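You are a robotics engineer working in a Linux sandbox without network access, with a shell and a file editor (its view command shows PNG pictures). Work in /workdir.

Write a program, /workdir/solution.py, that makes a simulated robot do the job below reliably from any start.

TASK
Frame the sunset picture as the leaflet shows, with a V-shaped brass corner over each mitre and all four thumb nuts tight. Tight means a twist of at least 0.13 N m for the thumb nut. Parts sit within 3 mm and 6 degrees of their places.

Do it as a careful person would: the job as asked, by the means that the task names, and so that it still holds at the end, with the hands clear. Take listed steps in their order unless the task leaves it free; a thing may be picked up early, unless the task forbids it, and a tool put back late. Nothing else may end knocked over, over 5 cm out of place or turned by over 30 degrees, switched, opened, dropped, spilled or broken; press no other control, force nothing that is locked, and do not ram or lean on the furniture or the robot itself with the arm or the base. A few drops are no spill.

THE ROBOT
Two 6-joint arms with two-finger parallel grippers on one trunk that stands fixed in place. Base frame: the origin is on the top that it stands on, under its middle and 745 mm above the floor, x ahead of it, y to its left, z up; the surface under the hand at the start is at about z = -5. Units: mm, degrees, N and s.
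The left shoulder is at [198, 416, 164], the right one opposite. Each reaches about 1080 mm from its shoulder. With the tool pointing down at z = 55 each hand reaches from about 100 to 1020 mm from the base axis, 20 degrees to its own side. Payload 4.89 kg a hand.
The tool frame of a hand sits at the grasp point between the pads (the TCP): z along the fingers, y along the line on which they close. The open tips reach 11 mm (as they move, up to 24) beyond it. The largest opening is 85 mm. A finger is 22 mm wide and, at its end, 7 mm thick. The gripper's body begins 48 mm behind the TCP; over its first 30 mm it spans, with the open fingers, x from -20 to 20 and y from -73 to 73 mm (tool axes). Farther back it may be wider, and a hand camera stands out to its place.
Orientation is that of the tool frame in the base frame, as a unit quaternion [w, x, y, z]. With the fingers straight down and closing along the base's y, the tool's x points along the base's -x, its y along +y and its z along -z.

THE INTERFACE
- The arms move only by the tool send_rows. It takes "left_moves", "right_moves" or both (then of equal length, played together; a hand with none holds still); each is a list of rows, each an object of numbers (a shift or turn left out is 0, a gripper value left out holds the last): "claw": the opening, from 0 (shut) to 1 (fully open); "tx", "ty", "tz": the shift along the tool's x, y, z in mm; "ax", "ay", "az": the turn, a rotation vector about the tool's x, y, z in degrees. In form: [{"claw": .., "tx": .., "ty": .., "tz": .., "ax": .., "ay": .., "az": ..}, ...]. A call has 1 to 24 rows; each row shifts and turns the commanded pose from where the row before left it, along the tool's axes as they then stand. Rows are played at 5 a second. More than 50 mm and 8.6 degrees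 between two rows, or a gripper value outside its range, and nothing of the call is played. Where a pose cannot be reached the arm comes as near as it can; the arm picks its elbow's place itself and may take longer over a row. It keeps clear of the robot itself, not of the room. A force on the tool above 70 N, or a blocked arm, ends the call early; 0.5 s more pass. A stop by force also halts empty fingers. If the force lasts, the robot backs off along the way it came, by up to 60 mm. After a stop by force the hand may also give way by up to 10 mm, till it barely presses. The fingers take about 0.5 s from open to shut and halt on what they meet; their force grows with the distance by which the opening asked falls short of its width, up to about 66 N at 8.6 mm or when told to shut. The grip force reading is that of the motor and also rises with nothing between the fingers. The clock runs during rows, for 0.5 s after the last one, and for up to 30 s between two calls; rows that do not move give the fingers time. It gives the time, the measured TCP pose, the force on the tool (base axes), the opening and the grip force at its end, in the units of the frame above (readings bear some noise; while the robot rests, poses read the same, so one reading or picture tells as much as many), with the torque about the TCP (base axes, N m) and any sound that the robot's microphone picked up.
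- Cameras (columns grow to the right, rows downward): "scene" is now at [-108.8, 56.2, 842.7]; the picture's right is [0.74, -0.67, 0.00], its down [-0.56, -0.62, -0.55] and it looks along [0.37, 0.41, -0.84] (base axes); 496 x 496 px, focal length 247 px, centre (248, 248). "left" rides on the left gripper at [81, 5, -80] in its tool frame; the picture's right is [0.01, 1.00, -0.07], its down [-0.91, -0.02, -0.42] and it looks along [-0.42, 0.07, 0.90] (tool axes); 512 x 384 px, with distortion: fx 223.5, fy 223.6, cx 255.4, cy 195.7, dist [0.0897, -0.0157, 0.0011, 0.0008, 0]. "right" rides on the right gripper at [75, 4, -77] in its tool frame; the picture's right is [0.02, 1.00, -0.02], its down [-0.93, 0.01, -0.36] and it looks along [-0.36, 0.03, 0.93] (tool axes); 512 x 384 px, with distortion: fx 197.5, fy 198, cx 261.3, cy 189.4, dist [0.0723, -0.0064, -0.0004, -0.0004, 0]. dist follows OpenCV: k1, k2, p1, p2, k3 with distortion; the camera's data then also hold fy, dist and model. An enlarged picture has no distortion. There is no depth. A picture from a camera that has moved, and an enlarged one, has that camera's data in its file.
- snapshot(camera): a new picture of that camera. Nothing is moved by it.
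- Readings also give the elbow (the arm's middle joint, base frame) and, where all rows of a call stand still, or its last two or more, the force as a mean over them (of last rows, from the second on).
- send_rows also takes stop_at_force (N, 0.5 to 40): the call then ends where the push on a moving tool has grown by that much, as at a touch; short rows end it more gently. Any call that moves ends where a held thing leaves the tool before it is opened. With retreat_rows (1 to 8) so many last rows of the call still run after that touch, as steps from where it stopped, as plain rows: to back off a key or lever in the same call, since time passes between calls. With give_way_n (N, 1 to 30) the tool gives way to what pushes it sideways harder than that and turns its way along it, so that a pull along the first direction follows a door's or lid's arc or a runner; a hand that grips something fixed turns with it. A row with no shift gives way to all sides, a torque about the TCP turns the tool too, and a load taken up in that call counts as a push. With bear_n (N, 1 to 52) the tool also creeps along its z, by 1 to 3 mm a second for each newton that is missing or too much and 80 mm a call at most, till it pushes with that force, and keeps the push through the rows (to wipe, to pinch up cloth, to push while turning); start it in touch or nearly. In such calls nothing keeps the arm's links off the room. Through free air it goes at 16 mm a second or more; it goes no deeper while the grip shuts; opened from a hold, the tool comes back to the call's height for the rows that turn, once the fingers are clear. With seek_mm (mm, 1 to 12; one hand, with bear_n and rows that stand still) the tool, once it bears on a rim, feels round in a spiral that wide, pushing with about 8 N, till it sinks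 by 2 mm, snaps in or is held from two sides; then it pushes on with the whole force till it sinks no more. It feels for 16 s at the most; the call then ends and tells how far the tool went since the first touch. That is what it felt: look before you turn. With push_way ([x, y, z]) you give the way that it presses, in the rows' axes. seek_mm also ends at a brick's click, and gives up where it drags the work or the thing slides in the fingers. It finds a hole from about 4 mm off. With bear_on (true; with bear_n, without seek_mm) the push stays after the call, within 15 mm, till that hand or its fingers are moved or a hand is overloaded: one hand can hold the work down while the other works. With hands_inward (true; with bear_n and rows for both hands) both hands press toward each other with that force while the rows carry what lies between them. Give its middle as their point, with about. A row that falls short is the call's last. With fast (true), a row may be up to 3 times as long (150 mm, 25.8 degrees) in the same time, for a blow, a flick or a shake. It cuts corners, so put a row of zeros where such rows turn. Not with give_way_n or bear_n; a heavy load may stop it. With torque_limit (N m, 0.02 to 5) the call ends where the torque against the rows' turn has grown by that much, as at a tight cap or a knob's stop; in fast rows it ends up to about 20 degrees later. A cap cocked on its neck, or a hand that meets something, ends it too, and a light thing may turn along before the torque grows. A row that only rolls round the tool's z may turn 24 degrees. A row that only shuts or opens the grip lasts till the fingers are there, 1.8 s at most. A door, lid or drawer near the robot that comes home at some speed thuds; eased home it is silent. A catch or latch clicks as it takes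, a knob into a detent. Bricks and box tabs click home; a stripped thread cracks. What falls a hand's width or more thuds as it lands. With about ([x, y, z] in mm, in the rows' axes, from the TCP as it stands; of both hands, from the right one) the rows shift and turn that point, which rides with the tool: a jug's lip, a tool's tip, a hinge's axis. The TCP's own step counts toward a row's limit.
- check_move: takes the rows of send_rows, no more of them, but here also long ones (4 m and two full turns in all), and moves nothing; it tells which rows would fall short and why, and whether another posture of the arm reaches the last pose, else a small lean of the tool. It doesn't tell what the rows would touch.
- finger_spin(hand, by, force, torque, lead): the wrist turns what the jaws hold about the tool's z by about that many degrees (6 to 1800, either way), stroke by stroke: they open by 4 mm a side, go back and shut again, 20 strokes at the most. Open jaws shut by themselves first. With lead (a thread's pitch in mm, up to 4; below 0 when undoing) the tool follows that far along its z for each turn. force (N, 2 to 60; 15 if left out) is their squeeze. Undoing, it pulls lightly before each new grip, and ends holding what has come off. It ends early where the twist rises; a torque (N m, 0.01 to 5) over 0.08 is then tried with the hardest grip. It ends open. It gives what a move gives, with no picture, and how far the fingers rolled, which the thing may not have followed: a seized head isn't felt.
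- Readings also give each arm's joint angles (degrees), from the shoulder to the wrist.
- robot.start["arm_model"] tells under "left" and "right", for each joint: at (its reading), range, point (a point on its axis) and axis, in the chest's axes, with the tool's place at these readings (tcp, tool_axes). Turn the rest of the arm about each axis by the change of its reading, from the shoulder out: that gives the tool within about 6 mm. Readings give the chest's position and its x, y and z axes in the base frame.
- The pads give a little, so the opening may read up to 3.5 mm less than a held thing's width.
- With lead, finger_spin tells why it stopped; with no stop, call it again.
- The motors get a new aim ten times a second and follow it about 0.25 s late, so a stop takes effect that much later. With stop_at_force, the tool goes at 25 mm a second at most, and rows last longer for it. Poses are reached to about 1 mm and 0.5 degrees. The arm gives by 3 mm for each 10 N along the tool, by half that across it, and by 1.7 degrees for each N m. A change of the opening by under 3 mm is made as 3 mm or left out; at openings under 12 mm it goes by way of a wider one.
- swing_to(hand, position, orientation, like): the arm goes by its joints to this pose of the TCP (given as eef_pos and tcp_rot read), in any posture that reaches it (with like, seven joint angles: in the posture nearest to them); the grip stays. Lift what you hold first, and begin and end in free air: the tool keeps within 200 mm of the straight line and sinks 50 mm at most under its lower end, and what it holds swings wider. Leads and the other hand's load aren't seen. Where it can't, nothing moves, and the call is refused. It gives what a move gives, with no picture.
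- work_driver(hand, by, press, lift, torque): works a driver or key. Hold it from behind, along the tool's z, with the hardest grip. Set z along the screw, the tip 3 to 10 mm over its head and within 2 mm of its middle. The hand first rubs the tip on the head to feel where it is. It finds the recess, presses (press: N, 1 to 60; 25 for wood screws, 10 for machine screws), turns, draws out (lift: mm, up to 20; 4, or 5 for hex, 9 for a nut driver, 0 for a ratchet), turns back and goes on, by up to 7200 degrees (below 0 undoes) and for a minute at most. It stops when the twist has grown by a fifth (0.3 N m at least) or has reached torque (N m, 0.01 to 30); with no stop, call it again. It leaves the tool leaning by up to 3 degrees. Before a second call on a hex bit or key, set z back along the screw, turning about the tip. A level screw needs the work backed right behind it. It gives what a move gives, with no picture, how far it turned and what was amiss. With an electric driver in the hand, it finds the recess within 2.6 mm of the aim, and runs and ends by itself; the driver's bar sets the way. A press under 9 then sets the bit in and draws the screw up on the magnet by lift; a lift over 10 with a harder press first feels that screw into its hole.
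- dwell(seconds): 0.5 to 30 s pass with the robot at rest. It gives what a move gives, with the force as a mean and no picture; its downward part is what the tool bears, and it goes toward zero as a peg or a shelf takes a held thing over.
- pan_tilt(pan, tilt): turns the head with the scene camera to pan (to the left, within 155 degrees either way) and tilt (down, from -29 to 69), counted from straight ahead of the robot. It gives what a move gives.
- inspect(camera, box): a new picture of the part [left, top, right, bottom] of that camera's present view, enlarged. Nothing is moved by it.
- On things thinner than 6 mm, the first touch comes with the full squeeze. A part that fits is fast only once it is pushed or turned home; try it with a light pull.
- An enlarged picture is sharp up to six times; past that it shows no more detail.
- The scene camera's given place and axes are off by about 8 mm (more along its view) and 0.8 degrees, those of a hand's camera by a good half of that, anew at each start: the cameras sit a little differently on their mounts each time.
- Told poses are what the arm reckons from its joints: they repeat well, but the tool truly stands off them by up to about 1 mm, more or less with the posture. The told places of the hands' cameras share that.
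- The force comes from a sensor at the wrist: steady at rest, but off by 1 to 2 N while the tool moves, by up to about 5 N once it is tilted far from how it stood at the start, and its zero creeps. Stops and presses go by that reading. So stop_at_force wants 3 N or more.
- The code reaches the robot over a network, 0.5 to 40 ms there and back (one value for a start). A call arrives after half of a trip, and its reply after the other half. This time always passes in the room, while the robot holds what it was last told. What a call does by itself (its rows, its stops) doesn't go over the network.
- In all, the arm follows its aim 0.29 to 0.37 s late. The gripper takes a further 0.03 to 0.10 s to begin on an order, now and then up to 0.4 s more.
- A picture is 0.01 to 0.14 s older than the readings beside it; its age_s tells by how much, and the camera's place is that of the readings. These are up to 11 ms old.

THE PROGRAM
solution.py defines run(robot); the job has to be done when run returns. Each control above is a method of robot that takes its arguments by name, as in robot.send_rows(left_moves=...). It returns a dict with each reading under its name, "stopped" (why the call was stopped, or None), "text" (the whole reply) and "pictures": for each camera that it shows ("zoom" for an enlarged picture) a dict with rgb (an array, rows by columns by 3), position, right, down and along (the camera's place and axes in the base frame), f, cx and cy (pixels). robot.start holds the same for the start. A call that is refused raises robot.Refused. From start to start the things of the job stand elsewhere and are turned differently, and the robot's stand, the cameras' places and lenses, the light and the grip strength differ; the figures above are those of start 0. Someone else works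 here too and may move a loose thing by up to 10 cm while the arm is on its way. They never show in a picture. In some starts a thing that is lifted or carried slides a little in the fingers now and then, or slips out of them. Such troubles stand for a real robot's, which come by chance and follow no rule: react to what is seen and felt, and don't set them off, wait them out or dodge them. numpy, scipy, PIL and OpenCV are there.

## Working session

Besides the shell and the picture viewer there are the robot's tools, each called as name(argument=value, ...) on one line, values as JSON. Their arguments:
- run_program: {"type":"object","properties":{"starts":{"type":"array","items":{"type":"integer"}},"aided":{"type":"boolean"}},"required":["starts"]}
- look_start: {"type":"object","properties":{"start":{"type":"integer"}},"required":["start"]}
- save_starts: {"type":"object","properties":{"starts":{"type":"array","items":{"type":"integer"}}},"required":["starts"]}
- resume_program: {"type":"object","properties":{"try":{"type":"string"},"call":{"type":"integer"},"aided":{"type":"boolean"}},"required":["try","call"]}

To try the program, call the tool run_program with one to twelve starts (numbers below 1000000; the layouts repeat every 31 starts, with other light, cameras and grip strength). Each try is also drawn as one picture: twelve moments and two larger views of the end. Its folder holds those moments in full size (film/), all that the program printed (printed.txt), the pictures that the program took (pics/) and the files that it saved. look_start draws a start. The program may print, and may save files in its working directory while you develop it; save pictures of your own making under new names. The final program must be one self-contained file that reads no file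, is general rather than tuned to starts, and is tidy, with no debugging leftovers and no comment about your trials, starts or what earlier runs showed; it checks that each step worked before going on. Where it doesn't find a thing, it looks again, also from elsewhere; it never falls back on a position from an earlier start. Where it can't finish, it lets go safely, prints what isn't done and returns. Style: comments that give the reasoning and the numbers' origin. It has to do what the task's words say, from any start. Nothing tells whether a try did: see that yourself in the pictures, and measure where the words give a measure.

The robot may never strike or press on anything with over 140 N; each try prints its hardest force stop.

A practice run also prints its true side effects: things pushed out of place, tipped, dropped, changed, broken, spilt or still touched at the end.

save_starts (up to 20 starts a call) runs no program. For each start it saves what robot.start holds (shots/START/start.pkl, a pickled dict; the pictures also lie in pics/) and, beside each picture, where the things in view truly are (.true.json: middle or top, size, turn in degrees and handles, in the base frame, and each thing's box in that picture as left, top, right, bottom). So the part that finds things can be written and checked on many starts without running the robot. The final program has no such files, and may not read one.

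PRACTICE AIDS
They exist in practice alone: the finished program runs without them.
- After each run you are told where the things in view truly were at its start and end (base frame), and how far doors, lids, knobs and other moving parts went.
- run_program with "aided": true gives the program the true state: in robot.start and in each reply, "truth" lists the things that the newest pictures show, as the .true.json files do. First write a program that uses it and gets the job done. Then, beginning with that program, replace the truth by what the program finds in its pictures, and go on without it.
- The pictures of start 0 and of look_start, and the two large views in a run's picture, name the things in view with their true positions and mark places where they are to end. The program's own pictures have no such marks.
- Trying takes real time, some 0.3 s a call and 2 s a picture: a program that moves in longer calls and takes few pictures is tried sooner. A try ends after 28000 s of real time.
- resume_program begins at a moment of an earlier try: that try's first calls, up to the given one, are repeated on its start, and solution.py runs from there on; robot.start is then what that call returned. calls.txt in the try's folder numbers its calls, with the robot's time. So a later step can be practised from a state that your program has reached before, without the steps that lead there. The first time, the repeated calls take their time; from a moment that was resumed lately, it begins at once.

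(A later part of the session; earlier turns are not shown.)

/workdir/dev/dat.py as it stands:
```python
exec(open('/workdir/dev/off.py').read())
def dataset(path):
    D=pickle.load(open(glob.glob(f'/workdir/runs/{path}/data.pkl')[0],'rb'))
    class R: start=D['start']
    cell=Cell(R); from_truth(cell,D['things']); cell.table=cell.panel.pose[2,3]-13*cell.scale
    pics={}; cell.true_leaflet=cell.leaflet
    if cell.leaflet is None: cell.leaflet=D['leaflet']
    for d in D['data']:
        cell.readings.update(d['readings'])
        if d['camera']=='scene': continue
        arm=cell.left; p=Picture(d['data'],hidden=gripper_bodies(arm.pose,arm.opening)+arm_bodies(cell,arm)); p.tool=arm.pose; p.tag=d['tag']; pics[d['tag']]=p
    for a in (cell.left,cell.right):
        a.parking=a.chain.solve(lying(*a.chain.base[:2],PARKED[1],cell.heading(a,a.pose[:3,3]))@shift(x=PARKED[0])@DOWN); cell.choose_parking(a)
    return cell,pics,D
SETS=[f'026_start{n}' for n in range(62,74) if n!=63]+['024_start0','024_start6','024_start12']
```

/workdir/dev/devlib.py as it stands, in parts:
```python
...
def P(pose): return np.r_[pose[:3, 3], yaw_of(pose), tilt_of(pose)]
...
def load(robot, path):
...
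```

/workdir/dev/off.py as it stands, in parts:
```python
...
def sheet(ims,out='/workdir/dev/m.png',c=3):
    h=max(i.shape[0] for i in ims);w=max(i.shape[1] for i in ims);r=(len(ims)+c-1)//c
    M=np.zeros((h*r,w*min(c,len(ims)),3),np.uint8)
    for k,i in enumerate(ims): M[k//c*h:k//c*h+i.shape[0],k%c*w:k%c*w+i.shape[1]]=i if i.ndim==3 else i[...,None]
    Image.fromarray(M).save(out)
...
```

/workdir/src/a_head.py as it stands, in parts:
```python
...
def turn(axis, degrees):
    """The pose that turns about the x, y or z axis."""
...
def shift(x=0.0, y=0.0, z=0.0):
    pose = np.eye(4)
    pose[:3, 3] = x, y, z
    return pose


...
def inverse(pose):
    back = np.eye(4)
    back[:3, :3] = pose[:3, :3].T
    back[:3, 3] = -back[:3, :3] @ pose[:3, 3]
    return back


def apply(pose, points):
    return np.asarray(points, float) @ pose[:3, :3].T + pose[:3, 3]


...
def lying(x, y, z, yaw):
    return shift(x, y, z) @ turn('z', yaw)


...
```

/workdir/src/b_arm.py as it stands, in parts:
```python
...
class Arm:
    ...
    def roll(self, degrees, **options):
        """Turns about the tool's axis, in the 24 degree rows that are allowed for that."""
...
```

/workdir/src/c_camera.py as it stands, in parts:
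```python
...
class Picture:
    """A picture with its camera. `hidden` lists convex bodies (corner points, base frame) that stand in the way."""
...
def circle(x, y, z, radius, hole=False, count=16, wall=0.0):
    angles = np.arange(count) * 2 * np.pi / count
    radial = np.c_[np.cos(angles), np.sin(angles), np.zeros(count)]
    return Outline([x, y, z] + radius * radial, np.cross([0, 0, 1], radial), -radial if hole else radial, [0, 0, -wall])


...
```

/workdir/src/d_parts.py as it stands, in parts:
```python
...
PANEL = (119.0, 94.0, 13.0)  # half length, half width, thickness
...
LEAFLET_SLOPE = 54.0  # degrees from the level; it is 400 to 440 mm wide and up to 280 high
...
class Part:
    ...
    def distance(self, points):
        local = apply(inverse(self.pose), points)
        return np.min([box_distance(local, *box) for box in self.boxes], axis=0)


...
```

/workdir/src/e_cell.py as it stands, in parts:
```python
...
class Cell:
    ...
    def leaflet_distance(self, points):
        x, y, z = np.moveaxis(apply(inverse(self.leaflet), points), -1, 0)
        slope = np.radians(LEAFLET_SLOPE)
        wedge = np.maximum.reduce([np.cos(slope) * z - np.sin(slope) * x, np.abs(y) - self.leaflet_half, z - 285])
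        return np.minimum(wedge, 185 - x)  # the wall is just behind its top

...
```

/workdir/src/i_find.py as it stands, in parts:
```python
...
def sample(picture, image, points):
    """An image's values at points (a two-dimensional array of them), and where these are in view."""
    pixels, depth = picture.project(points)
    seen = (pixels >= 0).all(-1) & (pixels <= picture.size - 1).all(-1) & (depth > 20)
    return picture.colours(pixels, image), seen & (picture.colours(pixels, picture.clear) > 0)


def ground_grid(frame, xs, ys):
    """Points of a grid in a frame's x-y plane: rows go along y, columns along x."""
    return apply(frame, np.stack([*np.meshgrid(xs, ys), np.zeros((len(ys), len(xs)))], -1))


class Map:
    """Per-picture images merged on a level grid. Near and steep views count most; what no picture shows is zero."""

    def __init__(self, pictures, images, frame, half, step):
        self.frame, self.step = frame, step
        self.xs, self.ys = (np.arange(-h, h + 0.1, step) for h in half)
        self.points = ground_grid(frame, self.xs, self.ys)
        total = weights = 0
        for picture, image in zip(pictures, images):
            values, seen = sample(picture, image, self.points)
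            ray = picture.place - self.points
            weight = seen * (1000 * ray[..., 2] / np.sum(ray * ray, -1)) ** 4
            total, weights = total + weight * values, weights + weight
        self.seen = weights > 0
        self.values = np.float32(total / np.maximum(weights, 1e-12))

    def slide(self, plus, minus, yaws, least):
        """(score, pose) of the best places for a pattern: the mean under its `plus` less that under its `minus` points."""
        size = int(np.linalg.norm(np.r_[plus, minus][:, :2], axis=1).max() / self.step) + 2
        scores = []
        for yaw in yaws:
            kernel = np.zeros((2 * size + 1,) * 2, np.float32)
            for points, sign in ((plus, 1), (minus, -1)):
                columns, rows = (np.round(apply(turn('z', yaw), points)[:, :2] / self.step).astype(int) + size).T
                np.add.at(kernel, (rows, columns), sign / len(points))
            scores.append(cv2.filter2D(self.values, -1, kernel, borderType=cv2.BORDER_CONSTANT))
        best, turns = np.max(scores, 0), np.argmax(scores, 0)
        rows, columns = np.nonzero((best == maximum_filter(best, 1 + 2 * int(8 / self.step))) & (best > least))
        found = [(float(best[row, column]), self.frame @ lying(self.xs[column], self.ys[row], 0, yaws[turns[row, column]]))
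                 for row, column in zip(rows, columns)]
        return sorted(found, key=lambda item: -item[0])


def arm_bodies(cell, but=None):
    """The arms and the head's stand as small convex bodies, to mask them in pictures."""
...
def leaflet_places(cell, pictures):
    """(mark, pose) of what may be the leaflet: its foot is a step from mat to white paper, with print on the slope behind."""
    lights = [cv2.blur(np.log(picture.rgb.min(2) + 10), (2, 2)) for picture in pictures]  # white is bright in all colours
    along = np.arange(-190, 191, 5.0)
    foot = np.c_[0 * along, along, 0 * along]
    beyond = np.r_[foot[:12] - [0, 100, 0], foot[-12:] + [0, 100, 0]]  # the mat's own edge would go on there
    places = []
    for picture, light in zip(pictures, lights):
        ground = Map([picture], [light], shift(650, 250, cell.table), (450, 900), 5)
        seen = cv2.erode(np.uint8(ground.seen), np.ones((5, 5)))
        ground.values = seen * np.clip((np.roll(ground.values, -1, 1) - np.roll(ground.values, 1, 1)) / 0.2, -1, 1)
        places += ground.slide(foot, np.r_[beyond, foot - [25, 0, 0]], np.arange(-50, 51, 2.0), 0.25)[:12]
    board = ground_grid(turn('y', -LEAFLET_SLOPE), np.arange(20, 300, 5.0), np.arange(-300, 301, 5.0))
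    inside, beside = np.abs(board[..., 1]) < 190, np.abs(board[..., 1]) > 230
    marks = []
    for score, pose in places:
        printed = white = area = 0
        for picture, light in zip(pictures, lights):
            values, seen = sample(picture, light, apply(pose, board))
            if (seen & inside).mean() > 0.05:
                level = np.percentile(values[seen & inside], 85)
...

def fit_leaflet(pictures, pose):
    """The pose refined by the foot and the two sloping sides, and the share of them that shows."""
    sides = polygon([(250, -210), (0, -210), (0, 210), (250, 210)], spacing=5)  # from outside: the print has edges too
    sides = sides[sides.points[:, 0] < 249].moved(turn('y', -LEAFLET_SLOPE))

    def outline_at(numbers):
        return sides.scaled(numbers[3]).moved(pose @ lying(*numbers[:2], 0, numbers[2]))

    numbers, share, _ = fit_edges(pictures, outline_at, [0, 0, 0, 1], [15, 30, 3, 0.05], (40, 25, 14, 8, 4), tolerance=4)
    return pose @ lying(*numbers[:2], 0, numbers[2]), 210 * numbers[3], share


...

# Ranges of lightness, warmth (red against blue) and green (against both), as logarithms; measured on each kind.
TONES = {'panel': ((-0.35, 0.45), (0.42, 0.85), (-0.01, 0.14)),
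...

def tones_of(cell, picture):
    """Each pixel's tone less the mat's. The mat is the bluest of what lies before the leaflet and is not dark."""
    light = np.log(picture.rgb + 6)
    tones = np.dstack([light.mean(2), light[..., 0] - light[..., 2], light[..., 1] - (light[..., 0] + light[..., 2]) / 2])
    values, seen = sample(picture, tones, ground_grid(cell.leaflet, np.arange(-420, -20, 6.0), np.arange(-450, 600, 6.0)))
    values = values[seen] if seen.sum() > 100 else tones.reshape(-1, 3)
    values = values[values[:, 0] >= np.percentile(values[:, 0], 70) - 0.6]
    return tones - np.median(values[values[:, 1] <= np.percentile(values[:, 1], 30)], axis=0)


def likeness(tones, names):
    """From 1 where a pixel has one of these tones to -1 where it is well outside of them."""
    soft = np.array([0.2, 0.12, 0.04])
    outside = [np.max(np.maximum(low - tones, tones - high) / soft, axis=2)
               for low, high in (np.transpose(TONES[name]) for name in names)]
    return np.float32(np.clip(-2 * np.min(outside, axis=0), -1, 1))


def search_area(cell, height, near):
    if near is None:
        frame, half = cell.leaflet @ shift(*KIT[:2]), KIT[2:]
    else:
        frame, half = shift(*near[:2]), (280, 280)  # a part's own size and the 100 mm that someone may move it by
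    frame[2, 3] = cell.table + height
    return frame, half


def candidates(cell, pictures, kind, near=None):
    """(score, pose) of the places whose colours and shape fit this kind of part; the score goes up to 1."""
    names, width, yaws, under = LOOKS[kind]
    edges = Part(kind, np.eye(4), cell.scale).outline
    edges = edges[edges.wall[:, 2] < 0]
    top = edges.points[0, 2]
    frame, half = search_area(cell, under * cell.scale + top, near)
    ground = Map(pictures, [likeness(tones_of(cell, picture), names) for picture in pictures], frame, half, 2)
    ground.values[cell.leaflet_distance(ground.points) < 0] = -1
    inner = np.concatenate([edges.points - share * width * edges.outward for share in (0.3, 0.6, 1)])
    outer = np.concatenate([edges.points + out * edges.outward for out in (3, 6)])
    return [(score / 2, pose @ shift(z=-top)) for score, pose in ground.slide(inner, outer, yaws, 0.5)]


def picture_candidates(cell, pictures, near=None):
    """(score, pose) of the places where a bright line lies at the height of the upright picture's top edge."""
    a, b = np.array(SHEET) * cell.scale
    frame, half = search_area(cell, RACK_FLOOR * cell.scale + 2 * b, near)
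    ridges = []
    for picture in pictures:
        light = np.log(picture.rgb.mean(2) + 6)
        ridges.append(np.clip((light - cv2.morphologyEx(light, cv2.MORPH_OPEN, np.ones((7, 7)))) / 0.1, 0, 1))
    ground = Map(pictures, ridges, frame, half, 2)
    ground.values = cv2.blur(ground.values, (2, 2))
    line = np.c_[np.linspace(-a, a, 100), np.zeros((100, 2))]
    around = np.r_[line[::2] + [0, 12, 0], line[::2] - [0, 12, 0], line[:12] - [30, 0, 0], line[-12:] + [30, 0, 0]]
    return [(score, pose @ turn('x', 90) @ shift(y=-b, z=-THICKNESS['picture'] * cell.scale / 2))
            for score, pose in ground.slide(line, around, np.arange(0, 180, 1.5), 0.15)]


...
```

View /workdir/dev/m.png

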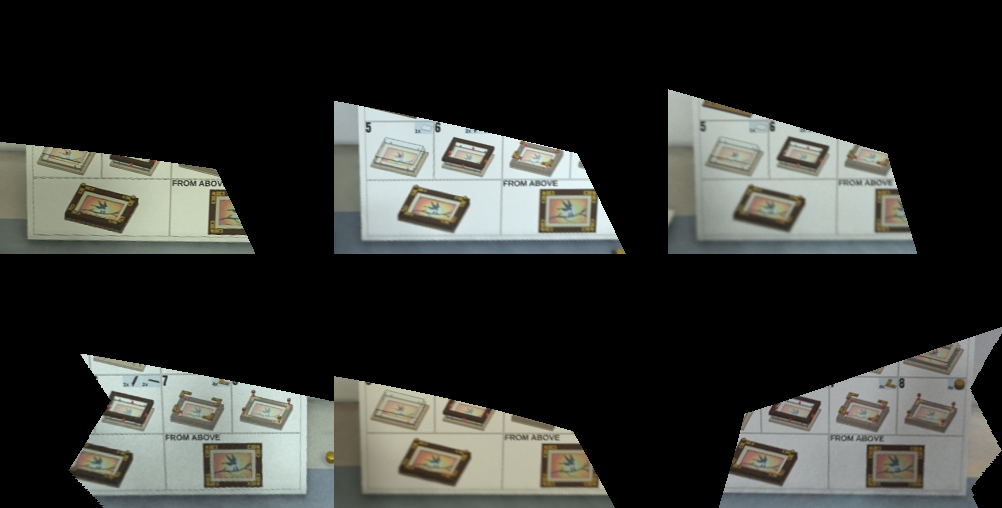

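```bash
cd /workdir && python3 - <<'E'
s=open('/workdir/src/i_find.py').read()
i=s.index("    board = ground_grid(turn('y', -LEAFLET_SLOPE)"); j=s.index("def fit_leaflet")
s=s[:i]+'''    # The bottom row shows the finished frame twice, dark on white, 104 mm to either side of the middle.
    board = ground_grid(np.eye(4), np.arange(-27.5, 85, 5.0), np.arange(-300, 301, 5.0))
    up, aside = board[..., 0], board[..., 1]
    board = np.where(up[..., None] > 0, apply(turn('y', -LEAFLET_SLOPE), board), board)
    drawn = (np.abs(np.abs(aside) - 104) < 45) & (np.abs(up - 45) < 28)
    pattern = np.where(up < 0, 0.5, 1.0 - drawn)
    marks = []
    for score, pose in places:
        samples = [sample(picture, light, apply(pose, board)) for picture, light in zip(pictures, lights)]
        for slip in range(-18, 19, 2):
            within, expected = np.roll(np.abs(aside) < 195, slip, 0), np.roll(pattern, slip, 0)
            agreement = area = 0
            for values, seen in samples:
                a, b = values[seen & within], expected[seen & within]
                if len(a) > 300 and b.std() > 0.2:
                    agreement += len(a) * np.mean((a - a.mean()) * (b - b.mean())) / (a.std() + 0.05) / b.std()
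                    area += len(a)
            marks.append((agreement / max(area, within.sum()), pose @ shift(y=5.0 * slip)))
    return sorted(marks, key=lambda mark: -mark[0])


'''+s[j:]
s=s.replace("with print on the slope behind","with drawings behind it")
open('/workdir/src/i_find.py','w').write(s)
E
cat > dev/t3.py <<'E'
exec(open('/workdir/dev/dat.py').read())
def two(m):
    best=m[0][1]
    return '%.2f %.2f'%(m[0][0],next((a for a,p in m if np.linalg.norm((inverse(best)@p)[:2,3])>70),0))
ref={}
for s in SETS:
    cell,pics,D=dataset(s); sv=[p for t,p in pics.items() if t.startswith('survey')]
    m=leaflet_places(cell,sv); best=m[0][1]
    true=fit_leaflet(sv,D['leaflet']@shift(z=cell.table+5))[0]; ref[int(s.split('start')[1])%31]=true
    pose,half,share=fit_leaflet(sv,best)
    print(s[-2:],two(m),P(inverse(true)@best)[[0,1,3]].round(),P(inverse(true)@pose)[[0,1,3]].round(),'%.2f'%share,end=' | ')
print()
S=[(n,pickle.load(open(f'/workdir/shots/{n}/start.pkl','rb'))) for n in range(34)]+[(n,pickle.load(open(f'/workdir/runs/026_start{n}/data.pkl','rb'))['start']) for n in range(62,74)]
for i,(n,st) in enumerate(S):
    class R: start=st
    cell=Cell(R); t0=time.time()
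    pics=[Picture(st['pictures'][k],hidden=arm_bodies(cell,getattr(cell,k,None))) for k in ('scene','left','right')]
    m=leaflet_places(cell,pics); best=m[0][1]
    print(n,two(m),P(inverse(ref.get(n%31,np.eye(4)))@best)[[0,1,3]].round(0),end=' | ' if i%4<3 else '\n')
print(time.time()-t0)
E
python3 dev/t3.py | sed 's/np.float64//g; s/array//g'
```

```text
62 0.55 0.28 [ 1.  7. -1.] [ 0. -0. -0.] 0.89 | 64 0.56 0.37 [-0.  1.  0.] [-0. -0.  0.] 0.92 | 65 0.52 0.30 [ 1.  0. -0.] [ 0. -0. -0.] 0.89 | 66 0.57 0.34 [ 3. -2.  1.] [ 0. -0.  0.] 0.86 | 67 0.54 0.29 [3. 0. 0.] [-0.  0.  0.] 0.85 | 68 0.58 0.29 [-0.  0. -1.] [-0.  0. -0.] 0.91 | 69 0.58 0.36 [ 1. -1. -1.] [ 0.  0. -0.] 0.89 | 70 0.58 0.24 [2. 3. 0.] [ 0. -0.  0.] 0.90 | 71 0.53 0.34 [-2.  4. -1.] [ 0.  0. -0.] 0.83 | 72 0.55 0.27 [-0.  7.  1.] [ 0.  0. -0.] 0.86 | 73 0.54 0.31 [-1. 42. -2.] [-0. 40.  0.] 0.92 | t0 0.60 0.22 [ 1.  4. -1.] [-0. -0. -0.] 0.99 | t6 0.57 0.29 [1. 5. 1.] [ 0. -0. -0.] 0.94 | 12 0.60 0.19 [ 2. 10. -2.] [ 0.  0. -0.] 0.84 | 
0 0.27 0.25 [-183.  225.    7.] | 1 0.50 0.30 [544.  -0.   4.] | 2 0.52 0.36 [ 6. 11.  0.] | 3 0.47 0.26 [ 0.  5. -2.]
4 0.44 0.31 [-10.  -9.   1.] | 5 0.57 0.41 [8. 0. 0.] | 6 0.50 0.34 [  4. -10.  -1.] | 7 0.47 0.35 [ 5.  1. -1.]
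8 0.46 0.29 [ -4. -12.   0.] | 9 0.38 0.30 [-53.  -9.  -1.] | 10 0.54 0.29 [-5.  2.  1.] | 11 0.53 0.31 [ 5. 21. -2.]
12 0.46 0.24 [15. -1.  0.] | 13 0.44 0.31 [525. 285.  -2.] | 14 0.52 0.37 [533.  -5.   4.] | 15 0.47 0.31 [563.  -5.  -6.]
16 0.49 0.30 [538. -91.  -8.] | 17 0.46 0.25 [490.  45.   2.] | 18 0.48 0.38 [ 530. -110.   -6.] | 19 0.41 0.21 [559.  60.   4.]
20 0.57 0.38 [559.  80.  -4.] | 21 0.49 0.34 [559. 225.   2.] | 22 0.53 0.30 [531. -60.   2.] | 23 0.54 0.38 [524. -20.  -4.]
24 0.43 0.28 [544. 110.   6.] | 25 0.61 0.36 [520. -70.  -2.] | 26 0.50 0.38 [542.  30.  -6.] | 27 0.49 0.32 [545.  50.  -6.]
28 0.48 0.28 [535. 145.  -6.] | 29 0.48 0.31 [ 544. -100.   -8.] | 30 0.44 0.30 [550. -25.   6.] | 31 0.19 0.17 [-172.  249.    7.]
32 0.56 0.36 [539.  -5.   4.] | 33 0.46 0.32 [-6. -5.  0.] | 62 0.25 0.21 [216. 263.   1.] | 63 0.41 0.26 [542.   0.   6.]
64 0.55 0.33 [3. 1. 0.] | 65 0.47 0.35 [ 6.  0. -0.] | 66 0.55 0.38 [-8. -3. -1.] | 67 0.46 0.27 [8. 0. 0.]
68 0.53 0.37 [ 7. -0.  1.] | 69 0.47 0.30 [-2. -6. -1.] | 70 0.53 0.35 [-11.  -1.   0.] | 71 0.49 0.28 [-7. 10. -1.]
72 0.56 0.39 [-8. -3. -1.] | 73 0.51 0.29 [ 2. 31. -2.] | 0.822246789932251
```

```bash
cd /workdir && cat > dev/t4.py <<'E'
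exec(open('/workdir/dev/dat.py').read())
for s in SETS:
    cell,pics,D=dataset(s); sv=[p for t,p in pics.items() if t.startswith('survey')]
    cell.leaflet,cell.leaflet_half,share=fit_leaflet(sv,leaflet_places(cell,sv)[0][1]); out=[]
    for kind in ['panel','spacer','mount','long rail','short rail','corner','nut','picture']:
        t0=time.time()
        c=candidates(cell,sv,kind) if kind!='picture' else picture_candidates(cell,sv)
        true=[p for p in [cell.panel]+cell.parts if p.kind==kind]
        def d(p,pose):
            return np.linalg.norm((p.pose[:2,3]-pose[:2,3]))
        hit=[max([(sc,d(p,pose)) for sc,pose in c if d(p,pose)<12],default=(0,99)) for p in true]
        others=[p for p in [cell.panel]+cell.parts if p.kind!=kind and kind in ('nut','short rail','corner') and p.kind in {'nut':('corner','panel'),'short rail':('long rail',),'corner':()}[kind]]
        false=[sc for sc,pose in c if all(p.distance(pose[None,:3,3])[0]>12 and d(p,pose)>40 for p in true+others)]
        out.append('%s %.2f/%.2f %d'%(kind[:3],min(h[0] for h in hit),max(false,default=0),max(h[1] for h in hit)))
    print(s[-2:],' | '.join(out))
E
time python3 dev/t4.py
```

```text
62 pan 0.77/0.36 6 | spa 0.69/0.28 4 | mou 0.90/0.40 3 | lon 0.83/0.69 3 | sho 0.77/0.38 7 | cor 0.46/0.42 4 | nut 0.90/0.62 4 | pic 0.49/0.66 5
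64 pan 0.85/0.29 1 | spa 0.40/0.29 0 | mou 0.87/0.36 1 | lon 0.48/0.51 9 | sho 0.59/0.27 4 | cor 0.27/0.37 10 | nut 0.66/0.36 5 | pic 0.69/0.73 3
65 pan 0.87/0.35 2 | spa 0.28/0.29 6 | mou 0.72/0.28 2 | lon 0.71/0.68 3 | sho 0.70/0.56 5 | cor 0.59/0.33 5 | nut 0.70/0.58 6 | pic 0.34/0.77 4
66 pan 0.86/0.33 4 | spa 0.38/0.00 4 | mou 0.92/0.29 5 | lon 0.56/0.47 4 | sho 0.55/0.00 8 | cor 0.67/0.43 4 | nut 0.69/0.61 5 | pic 0.69/0.77 4
67 pan 0.85/0.31 6 | spa 0.36/0.00 3 | mou 0.95/0.40 7 | lon 0.51/0.39 2 | sho 0.41/0.00 9 | cor 0.27/0.37 6 | nut 0.79/0.61 9 | pic 0.64/0.68 7
68 pan 0.75/0.31 0 | spa 0.27/0.25 5 | mou 0.94/0.29 0 | lon 0.74/0.64 1 | sho 0.77/0.33 1 | cor 0.68/0.39 3 | nut 0.80/0.60 2 | pic 0.52/0.79 2
69 pan 0.74/0.41 3 | spa 0.40/0.00 3 | mou 0.97/0.30 4 | lon 0.69/0.63 6 | sho 0.69/0.69 2 | cor 0.80/0.40 7 | nut 0.77/0.39 6 | pic 0.71/0.70 3
70 pan 0.76/0.29 3 | spa 0.39/0.00 5 | mou 0.90/0.45 4 | lon 0.79/0.71 3 | sho 0.74/0.41 5 | cor 0.26/0.38 5 | nut 0.85/0.40 4 | pic 0.66/0.87 2
71 pan 0.85/0.00 8 | spa 0.58/0.27 8 | mou 0.71/0.31 6 | lon 0.56/0.59 9 | sho 0.51/0.65 7 | cor 0.51/0.41 9 | nut 0.84/0.48 9 | pic 0.66/0.65 5
72 pan 0.87/0.42 3 | spa 0.49/0.30 1 | mou 0.92/0.30 5 | lon 0.70/0.58 4 | sho 0.60/0.00 3 | cor 0.36/0.47 8 | nut 0.76/0.62 4 | pic 0.64/0.74 4
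73 pan 0.79/0.29 8 | spa 0.49/0.36 7 | mou 0.89/0.40 9 | lon 0.86/0.65 7 | sho 0.66/0.40 7 | cor 0.00/0.31 99 | nut 0.57/0.67 8 | pic 0.71/0.82 6
t0 pan 0.89/0.32 6 | spa 0.54/0.32 9 | mou 0.97/0.40 2 | lon 0.78/0.60 3 | sho 0.74/0.34 7 | cor 0.33/0.43 8 | nut 0.91/0.58 4 | pic 0.72/0.78 7
t6 pan 0.81/0.31 2 | spa 0.00/0.26 99 | mou 0.72/0.25 2 | lon 0.65/0.53 4 | sho 0.66/0.27 3 | cor 0.27/0.45 6 | nut 0.81/0.62 7 | pic 0.24/0.73 0
12 pan 0.84/0.37 9 | spa 0.37/0.00 6 | mou 0.58/0.35 3 | lon 0.80/0.70 8 | sho 0.86/0.60 8 | cor 0.83/0.39 9 | nut 0.91/0.53 9 | pic 0.00/0.53 99
real	2m30.085s
user	2m21.685s
sys	0m9.503s
```

```bash
cd /workdir && cat > dev/t5.py <<'E'
exec(open('/workdir/dev/dat.py').read())
ims=[]
for s in SETS:
    cell,pics,D=dataset(s); sv=[p for t,p in pics.items() if t.startswith('survey')]
    cs=sorted([p for p in cell.parts if p.kind=='corner'],key=lambda p:p.pose[0,3]); c=np.mean([apply(p.pose,[-17,-17,4]) for p in cs],0)
    d=cs[-1].pose[:2,3]-cs[0].pose[:2,3]
    fr=lying(*c,np.degrees(np.arctan2(d[1],d[0])))
    T=[tones_of(cell,p) for p in sv]
    rgb=np.dstack([Map(sv,[p.rgb[...,k].copy() for p in sv],fr,(190,55),1).values for k in range(3)])
    lk=Map(sv,[likeness(t,('brass',)) for t in T],fr,(190,55),1).values
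    gr=Map(sv,[t[...,2].copy() for t in T],fr,(190,55),1).values
    ims.append(np.hstack([np.uint8(rgb),np.uint8(np.dstack([lk*127+127]*3)),np.uint8(np.dstack([np.clip(gr*600+50,0,255)]*3))]))
sheet(ims,c=1)
E
python3 dev/t5.py
```

```text
(no output)
```

View /workdir/dev/m.png

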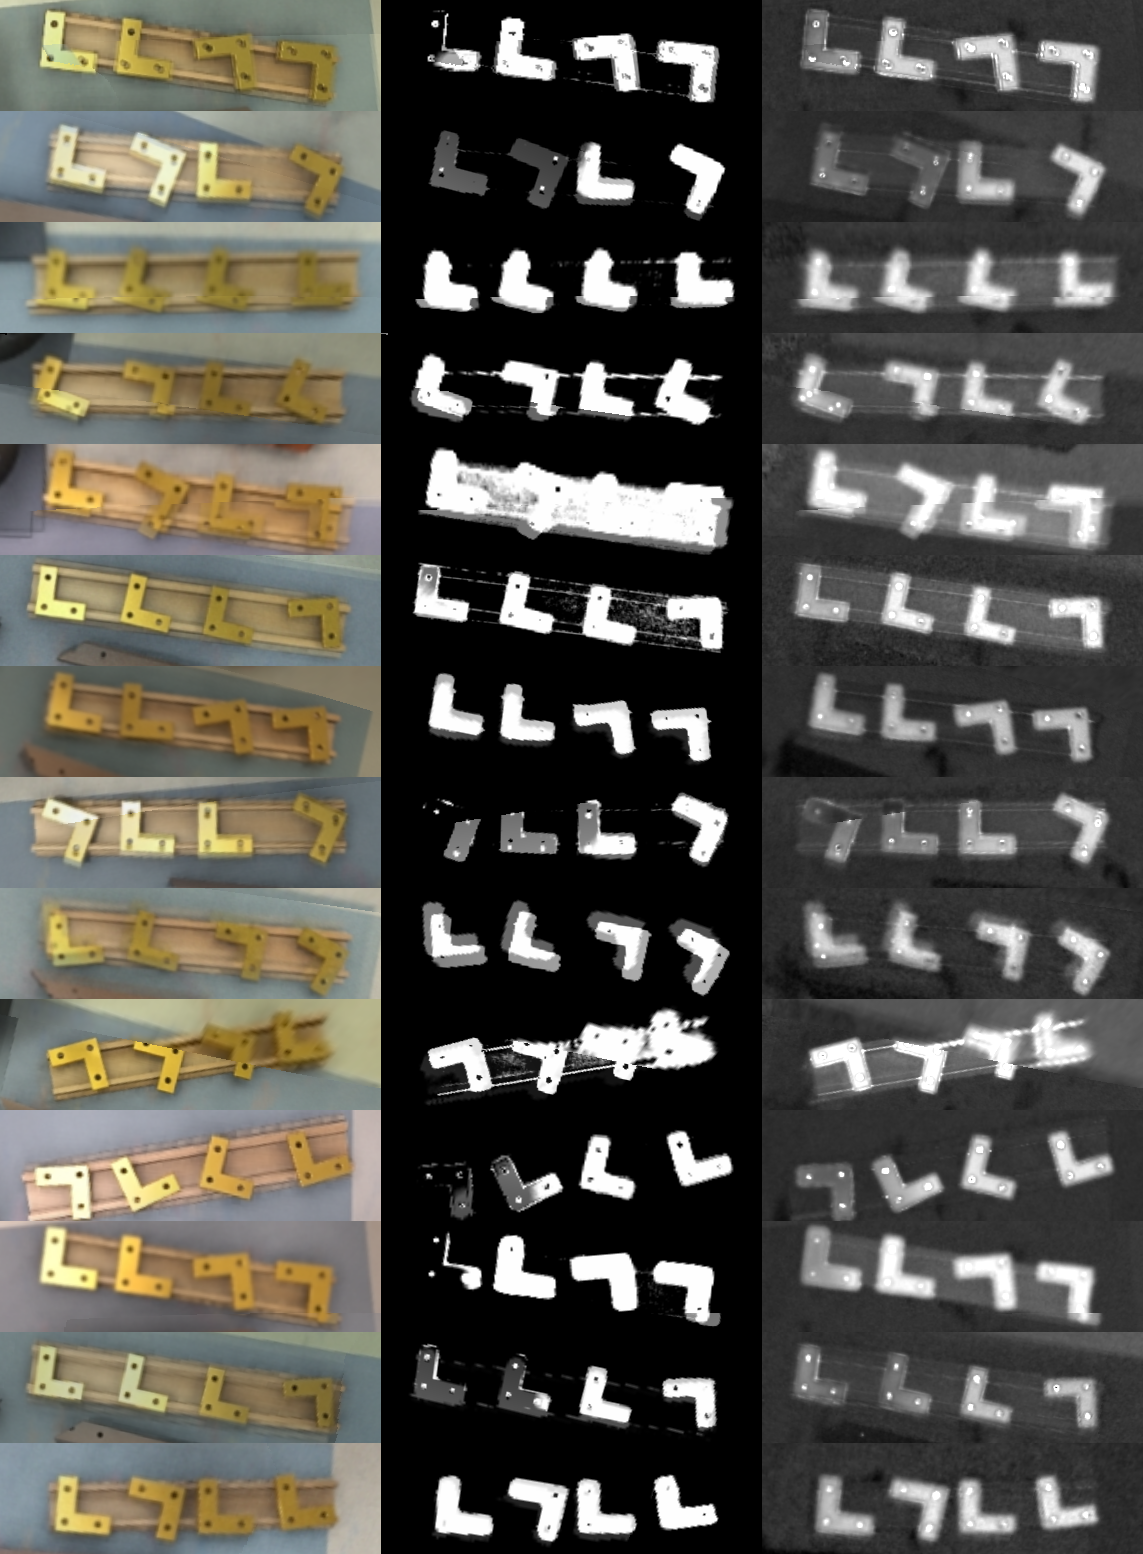

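```bash
cd /workdir && python3 - <<'E'
s=open('/workdir/src/i_find.py').read()
i=s.index("class Map:"); j=s.index("    def slide")
s=s[:i]+'''class Map:
    """Per-picture images merged on a level grid. Near and steep views count most; what no picture shows is zero.

    With `around` (mm) each value is taken against its surroundings and kept within 1, so that faint shapes count too."""

    def __init__(self, pictures, images, frame, half, step, around=None):
        self.frame, self.step = frame, step
        self.xs, self.ys = (np.arange(-h, h + 0.1, step) for h in half)
        self.points = ground_grid(frame, self.xs, self.ys)
        total = weights = 0
        for picture, image in zip(pictures, images):
            values, seen = sample(picture, image, self.points)
            if around:
                mean, share = (cv2.GaussianBlur(np.float32(a), (0, 0), around / step) for a in (values * seen, seen))
                values = np.clip(values - mean / np.maximum(share, 1e-3), -1, 1)
            ray = picture.place - self.points
            weight = seen * (1000 * ray[..., 2] / np.sum(ray * ray, -1)) ** 4
            total, weights = total + weight * values, weights + weight
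        self.seen = weights > 0
        self.values = np.float32(total / np.maximum(weights, 1e-12))

'''+s[j:]
i=s.index("# Ranges of lightness"); j=s.index("def tones_of")
s=s[:i]+'''# A tone is lightness, warmth (red against blue) and green (against both), as logarithms. For each material: the ranges
# measured on it, widened, and the weights of the three by which it stands out from what it lies on.
TONES = {'board': (((-1.2, 0.5), (0.15, 0.9), (-0.14, 0.14)), (0, 14, 0)),
         'wood': (((-1.3, 0.25), (0.1, 0.7), (-0.14, 0.02)), (0, 20, -20)),
         'brass': (((-1.2, 1.5), (0.15, 2.5), (0.04, 0.8)), (0, 0, 80)),
         'black': (((-1.6, -0.25), (-0.1, 0.2), (-0.08, 0.08)), (-16, 0, 0)),
         'cream': (((0.1, 1.0), (0.1, 0.4), (-0.05, 0.1)), (14, 0, 0))}
KIT = (-230.0, 60.0, 380.0, 680.0)  # the area that is searched, from the leaflet's foot: its middle and half sizes
# For each kind: its material, half the width of its face, the turns to try, and the height of its origin.
LOOKS = {'panel': ('board', 14, np.arange(0, 180, 3.0), PANEL[2]),
         'spacer': ('black', 6, np.arange(0, 180, 3.0), 11), 'mount': ('cream', 12, np.arange(0, 180, 3.0), 11),
         'long rail': ('wood', 13, np.arange(0, 360, 4.0), 0), 'short rail': ('wood', 13, np.arange(0, 360, 4.0), 0),
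         'corner': ('brass', 8, np.arange(0, 360, 8.0), 12), 'nut': ('brass', 7, [0], 0)}


'''+s[j:]
i=s.index("def likeness"); j=s.index("def search_area")
s=s[:i]+'''def likeness(tones, ranges):
    """From 1 where a pixel's tone is within the ranges to 0 where it is well outside of them."""
    low, high = np.transpose(ranges)
    return np.float32(np.clip(1 - np.max(np.maximum(low - tones, tones - high) / [0.2, 0.1, 0.04], axis=2), 0, 1))


'''+s[j:]
i=s.index("def candidates"); j=s.index("def picture_candidates")
s=s[:i]+'''def candidates(cell, pictures, kind, near=None):
    """(score, pose) of the places whose shape and colour fit this kind of part; the score goes up to 1."""
    material, width, yaws, under = LOOKS[kind]
    ranges, weights = TONES[material]
    edges = Part(kind, np.eye(4), cell.scale).outline
    edges = edges[edges.wall[:, 2] < 0]
    top = edges.points[0, 2]
    frame, half = search_area(cell, under * cell.scale + top, near)
    tones = [tones_of(cell, picture) for picture in pictures]
    marked = [np.float32(tone @ weights) for tone in tones]
    if material == 'brass':  # where it mirrors a lamp it turns white
        marked = [mark + 12 * np.maximum(tone[..., 0] - 0.45, 0) for mark, tone in zip(marked, tones)]
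    shapes = Map(pictures, marked, frame, half, 2, around=8)
    colours = Map(pictures, [likeness(tone, ranges) for tone in tones], frame, half, 2)
    inner = np.concatenate([edges.points - min(depth, width) * edges.outward for depth in (3, 6)])
    outer = np.concatenate([edges.points + out * edges.outward for out in (3, 6)])
    found = []
    for score, pose in shapes.slide(inner, outer, yaws, 0.5)[:200]:
        face = apply(inverse(frame) @ pose, edges.points - width * edges.outward)[:, :2]
        columns, rows = np.clip(np.round((face + half) / 2).astype(int), 0, np.array(colours.values.shape[::-1]) - 1).T
        if cell.leaflet_distance(pose[:3, 3]) > 0:
            found.append((score / 2 * colours.values[rows, columns].mean(), pose @ shift(z=-top)))
    return sorted(found, key=lambda item: -item[0])


'''+s[j:]
open('/workdir/src/i_find.py','w').write(s)
E
sed -i "s/^for s in SETS:/for s in SETS[int(sys.argv[1])::2]:/; s/,'nut','picture'\]/,'nut']/" dev/t4.py
export OMP_NUM_THREADS=1 OPENBLAS_NUM_THREADS=1; time (python3 dev/t4.py 0 > /tmp/a & python3 dev/t4.py 1 > /tmp/b; wait); cat /tmp/a /tmp/b
```

```text
62 pan 0.79/0.19 6 | spa 0.69/0.28 4 | mou 0.83/0.24 2 | lon 0.66/0.45 5 | sho 0.65/0.40 7 | cor 0.69/0.49 5 | nut 0.87/0.66 5
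65 pan 0.90/0.22 2 | spa 0.52/0.28 2 | mou 0.72/0.19 2 | lon 0.67/0.57 3 | sho 0.64/0.36 7 | cor 0.75/0.50 5 | nut 0.63/0.68 6
67 pan 0.86/0.20 6 | spa 0.27/0.27 4 | mou 0.90/0.24 7 | lon 0.55/0.40 3 | sho 0.56/0.10 5 | cor 0.65/0.60 7 | nut 0.85/0.73 10
69 pan 0.80/0.26 4 | spa 0.32/0.24 5 | mou 0.89/0.28 4 | lon 0.70/0.48 2 | sho 0.69/0.48 3 | cor 0.81/0.45 3 | nut 0.86/0.62 6
71 pan 0.89/0.21 8 | spa 0.72/0.38 8 | mou 0.77/0.15 8 | lon 0.49/0.52 11 | sho 0.52/0.40 9 | cor 0.44/0.55 9 | nut 0.87/0.51 8
73 pan 0.83/0.20 8 | spa 0.69/0.43 7 | mou 0.94/0.33 10 | lon 0.62/0.47 8 | sho 0.21/0.47 9 | cor 0.53/0.54 7 | nut 0.92/0.71 8
t6 pan 0.82/0.32 2 | spa 0.44/0.26 1 | mou 0.85/0.20 2 | lon 0.73/0.45 4 | sho 0.55/0.37 4 | cor 0.69/0.55 6 | nut 0.82/0.72 7
64 pan 0.76/0.28 3 | spa 0.50/0.23 0 | mou 0.80/0.26 2 | lon 0.51/0.38 7 | sho 0.52/0.35 4 | cor 0.34/0.40 6 | nut 0.64/0.58 5
66 pan 0.89/0.26 3 | spa 0.48/0.30 10 | mou 0.86/0.20 5 | lon 0.75/0.52 1 | sho 0.67/0.25 5 | cor 0.72/0.60 5 | nut 0.78/0.67 5
68 pan 0.87/0.20 0 | spa 0.54/0.26 3 | mou 0.93/0.19 0 | lon 0.71/0.57 3 | sho 0.68/0.27 1 | cor 0.76/0.60 3 | nut 0.85/0.68 2
70 pan 0.76/0.28 3 | spa 0.50/0.29 3 | mou 0.86/0.28 4 | lon 0.73/0.57 5 | sho 0.80/0.47 4 | cor 0.39/0.50 5 | nut 0.93/0.68 4
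72 pan 0.96/0.33 3 | spa 0.71/0.37 3 | mou 0.93/0.24 4 | lon 0.63/0.47 2 | sho 0.50/0.20 5 | cor 0.69/0.58 9 | nut 0.93/0.78 4
t0 pan 0.86/0.19 4 | spa 0.51/0.29 11 | mou 0.92/0.23 2 | lon 0.65/0.51 2 | sho 0.72/0.36 7 | cor 0.83/0.58 8 | nut 0.92/0.71 3
12 pan 0.95/0.18 9 | spa 0.33/0.16 6 | mou 0.39/0.20 9 | lon 0.72/0.54 9 | sho 0.82/0.49 9 | cor 0.87/0.54 10 | nut 0.91/0.53 9
real	1m8.797s
user	2m7.805s
sys	0m7.219s
```

```bash
cd /workdir && cat > dev/t5.py <<'E'
exec(open('/workdir/dev/dat.py').read())
ims=[]
def crop(cell,sv,pose,half,kind,txt):
    o=Part(kind,pose,cell.scale).outline; top=o.points[0,2]
    fr=shift(*pose[:2,3],pose[2,3]+top); st=half/50
    rgb=np.uint8(np.dstack([Map(sv,[p.rgb[...,k].copy() for p in sv],fr,(half,half),st).values for k in range(3)]))
    for q in (apply(pose,o.points)[::3,:2]-fr[:2,3]+half)/st: cv2.circle(rgb,tuple(q.round().astype(int)),0,(255,0,0))
    cv2.putText(rgb,txt,(1,10),0,.35,(255,0,255)); return rgb
for s in SETS[int(sys.argv[1])::2]:
    cell,pics,D=dataset(s); sv=[p for t,p in pics.items() if t.startswith('survey')]
    cell.leaflet,cell.leaflet_half,share=fit_leaflet(sv,leaflet_places(cell,sv)[0][1]); out=[]
    for kind,half in (('spacer',150),('short rail',130),('corner',70),('nut',40)):
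        c=candidates(cell,sv,kind)
        true=[p for p in [cell.panel]+cell.parts if p.kind==kind]
        d=lambda p,pose: np.linalg.norm((p.pose[:2,3]-pose[:2,3]))
        hit=min([max([(sc,pose) for sc,pose in c if d(p,pose)<12],default=(0,p.pose),key=lambda a:a[0]) for p in true],key=lambda a:a[0])
        others=[p for p in [cell.panel]+cell.parts if p.kind!=kind and p.kind in {'nut':('corner','panel'),'short rail':('long rail',)}.get(kind,())]
        false=[(sc,pose) for sc,pose in c if all(p.distance(pose[None,:3,3])[0]>12 and d(p,pose)>40 for p in true+others)]
        ims.append(crop(cell,sv,hit[1],half,kind,'%s T %.2f'%(s[-2:],hit[0])))
        for f in false[:2]: ims.append(crop(cell,sv,f[1],half,kind,'F %.2f'%f[0]))
sheet(ims,f'/workdir/dev/m{sys.argv[1]}.png',c=12)
E
export OMP_NUM_THREADS=1 OPENBLAS_NUM_THREADS=1; (python3 dev/t5.py 0 & python3 dev/t5.py 1; wait); python3 -c "
import cv2,numpy as np
cv2.imwrite('dev/m.png',np.vstack([cv2.imread('dev/m0.png'),cv2.imread('dev/m1.png')]))"
```

```text
(no output)
```

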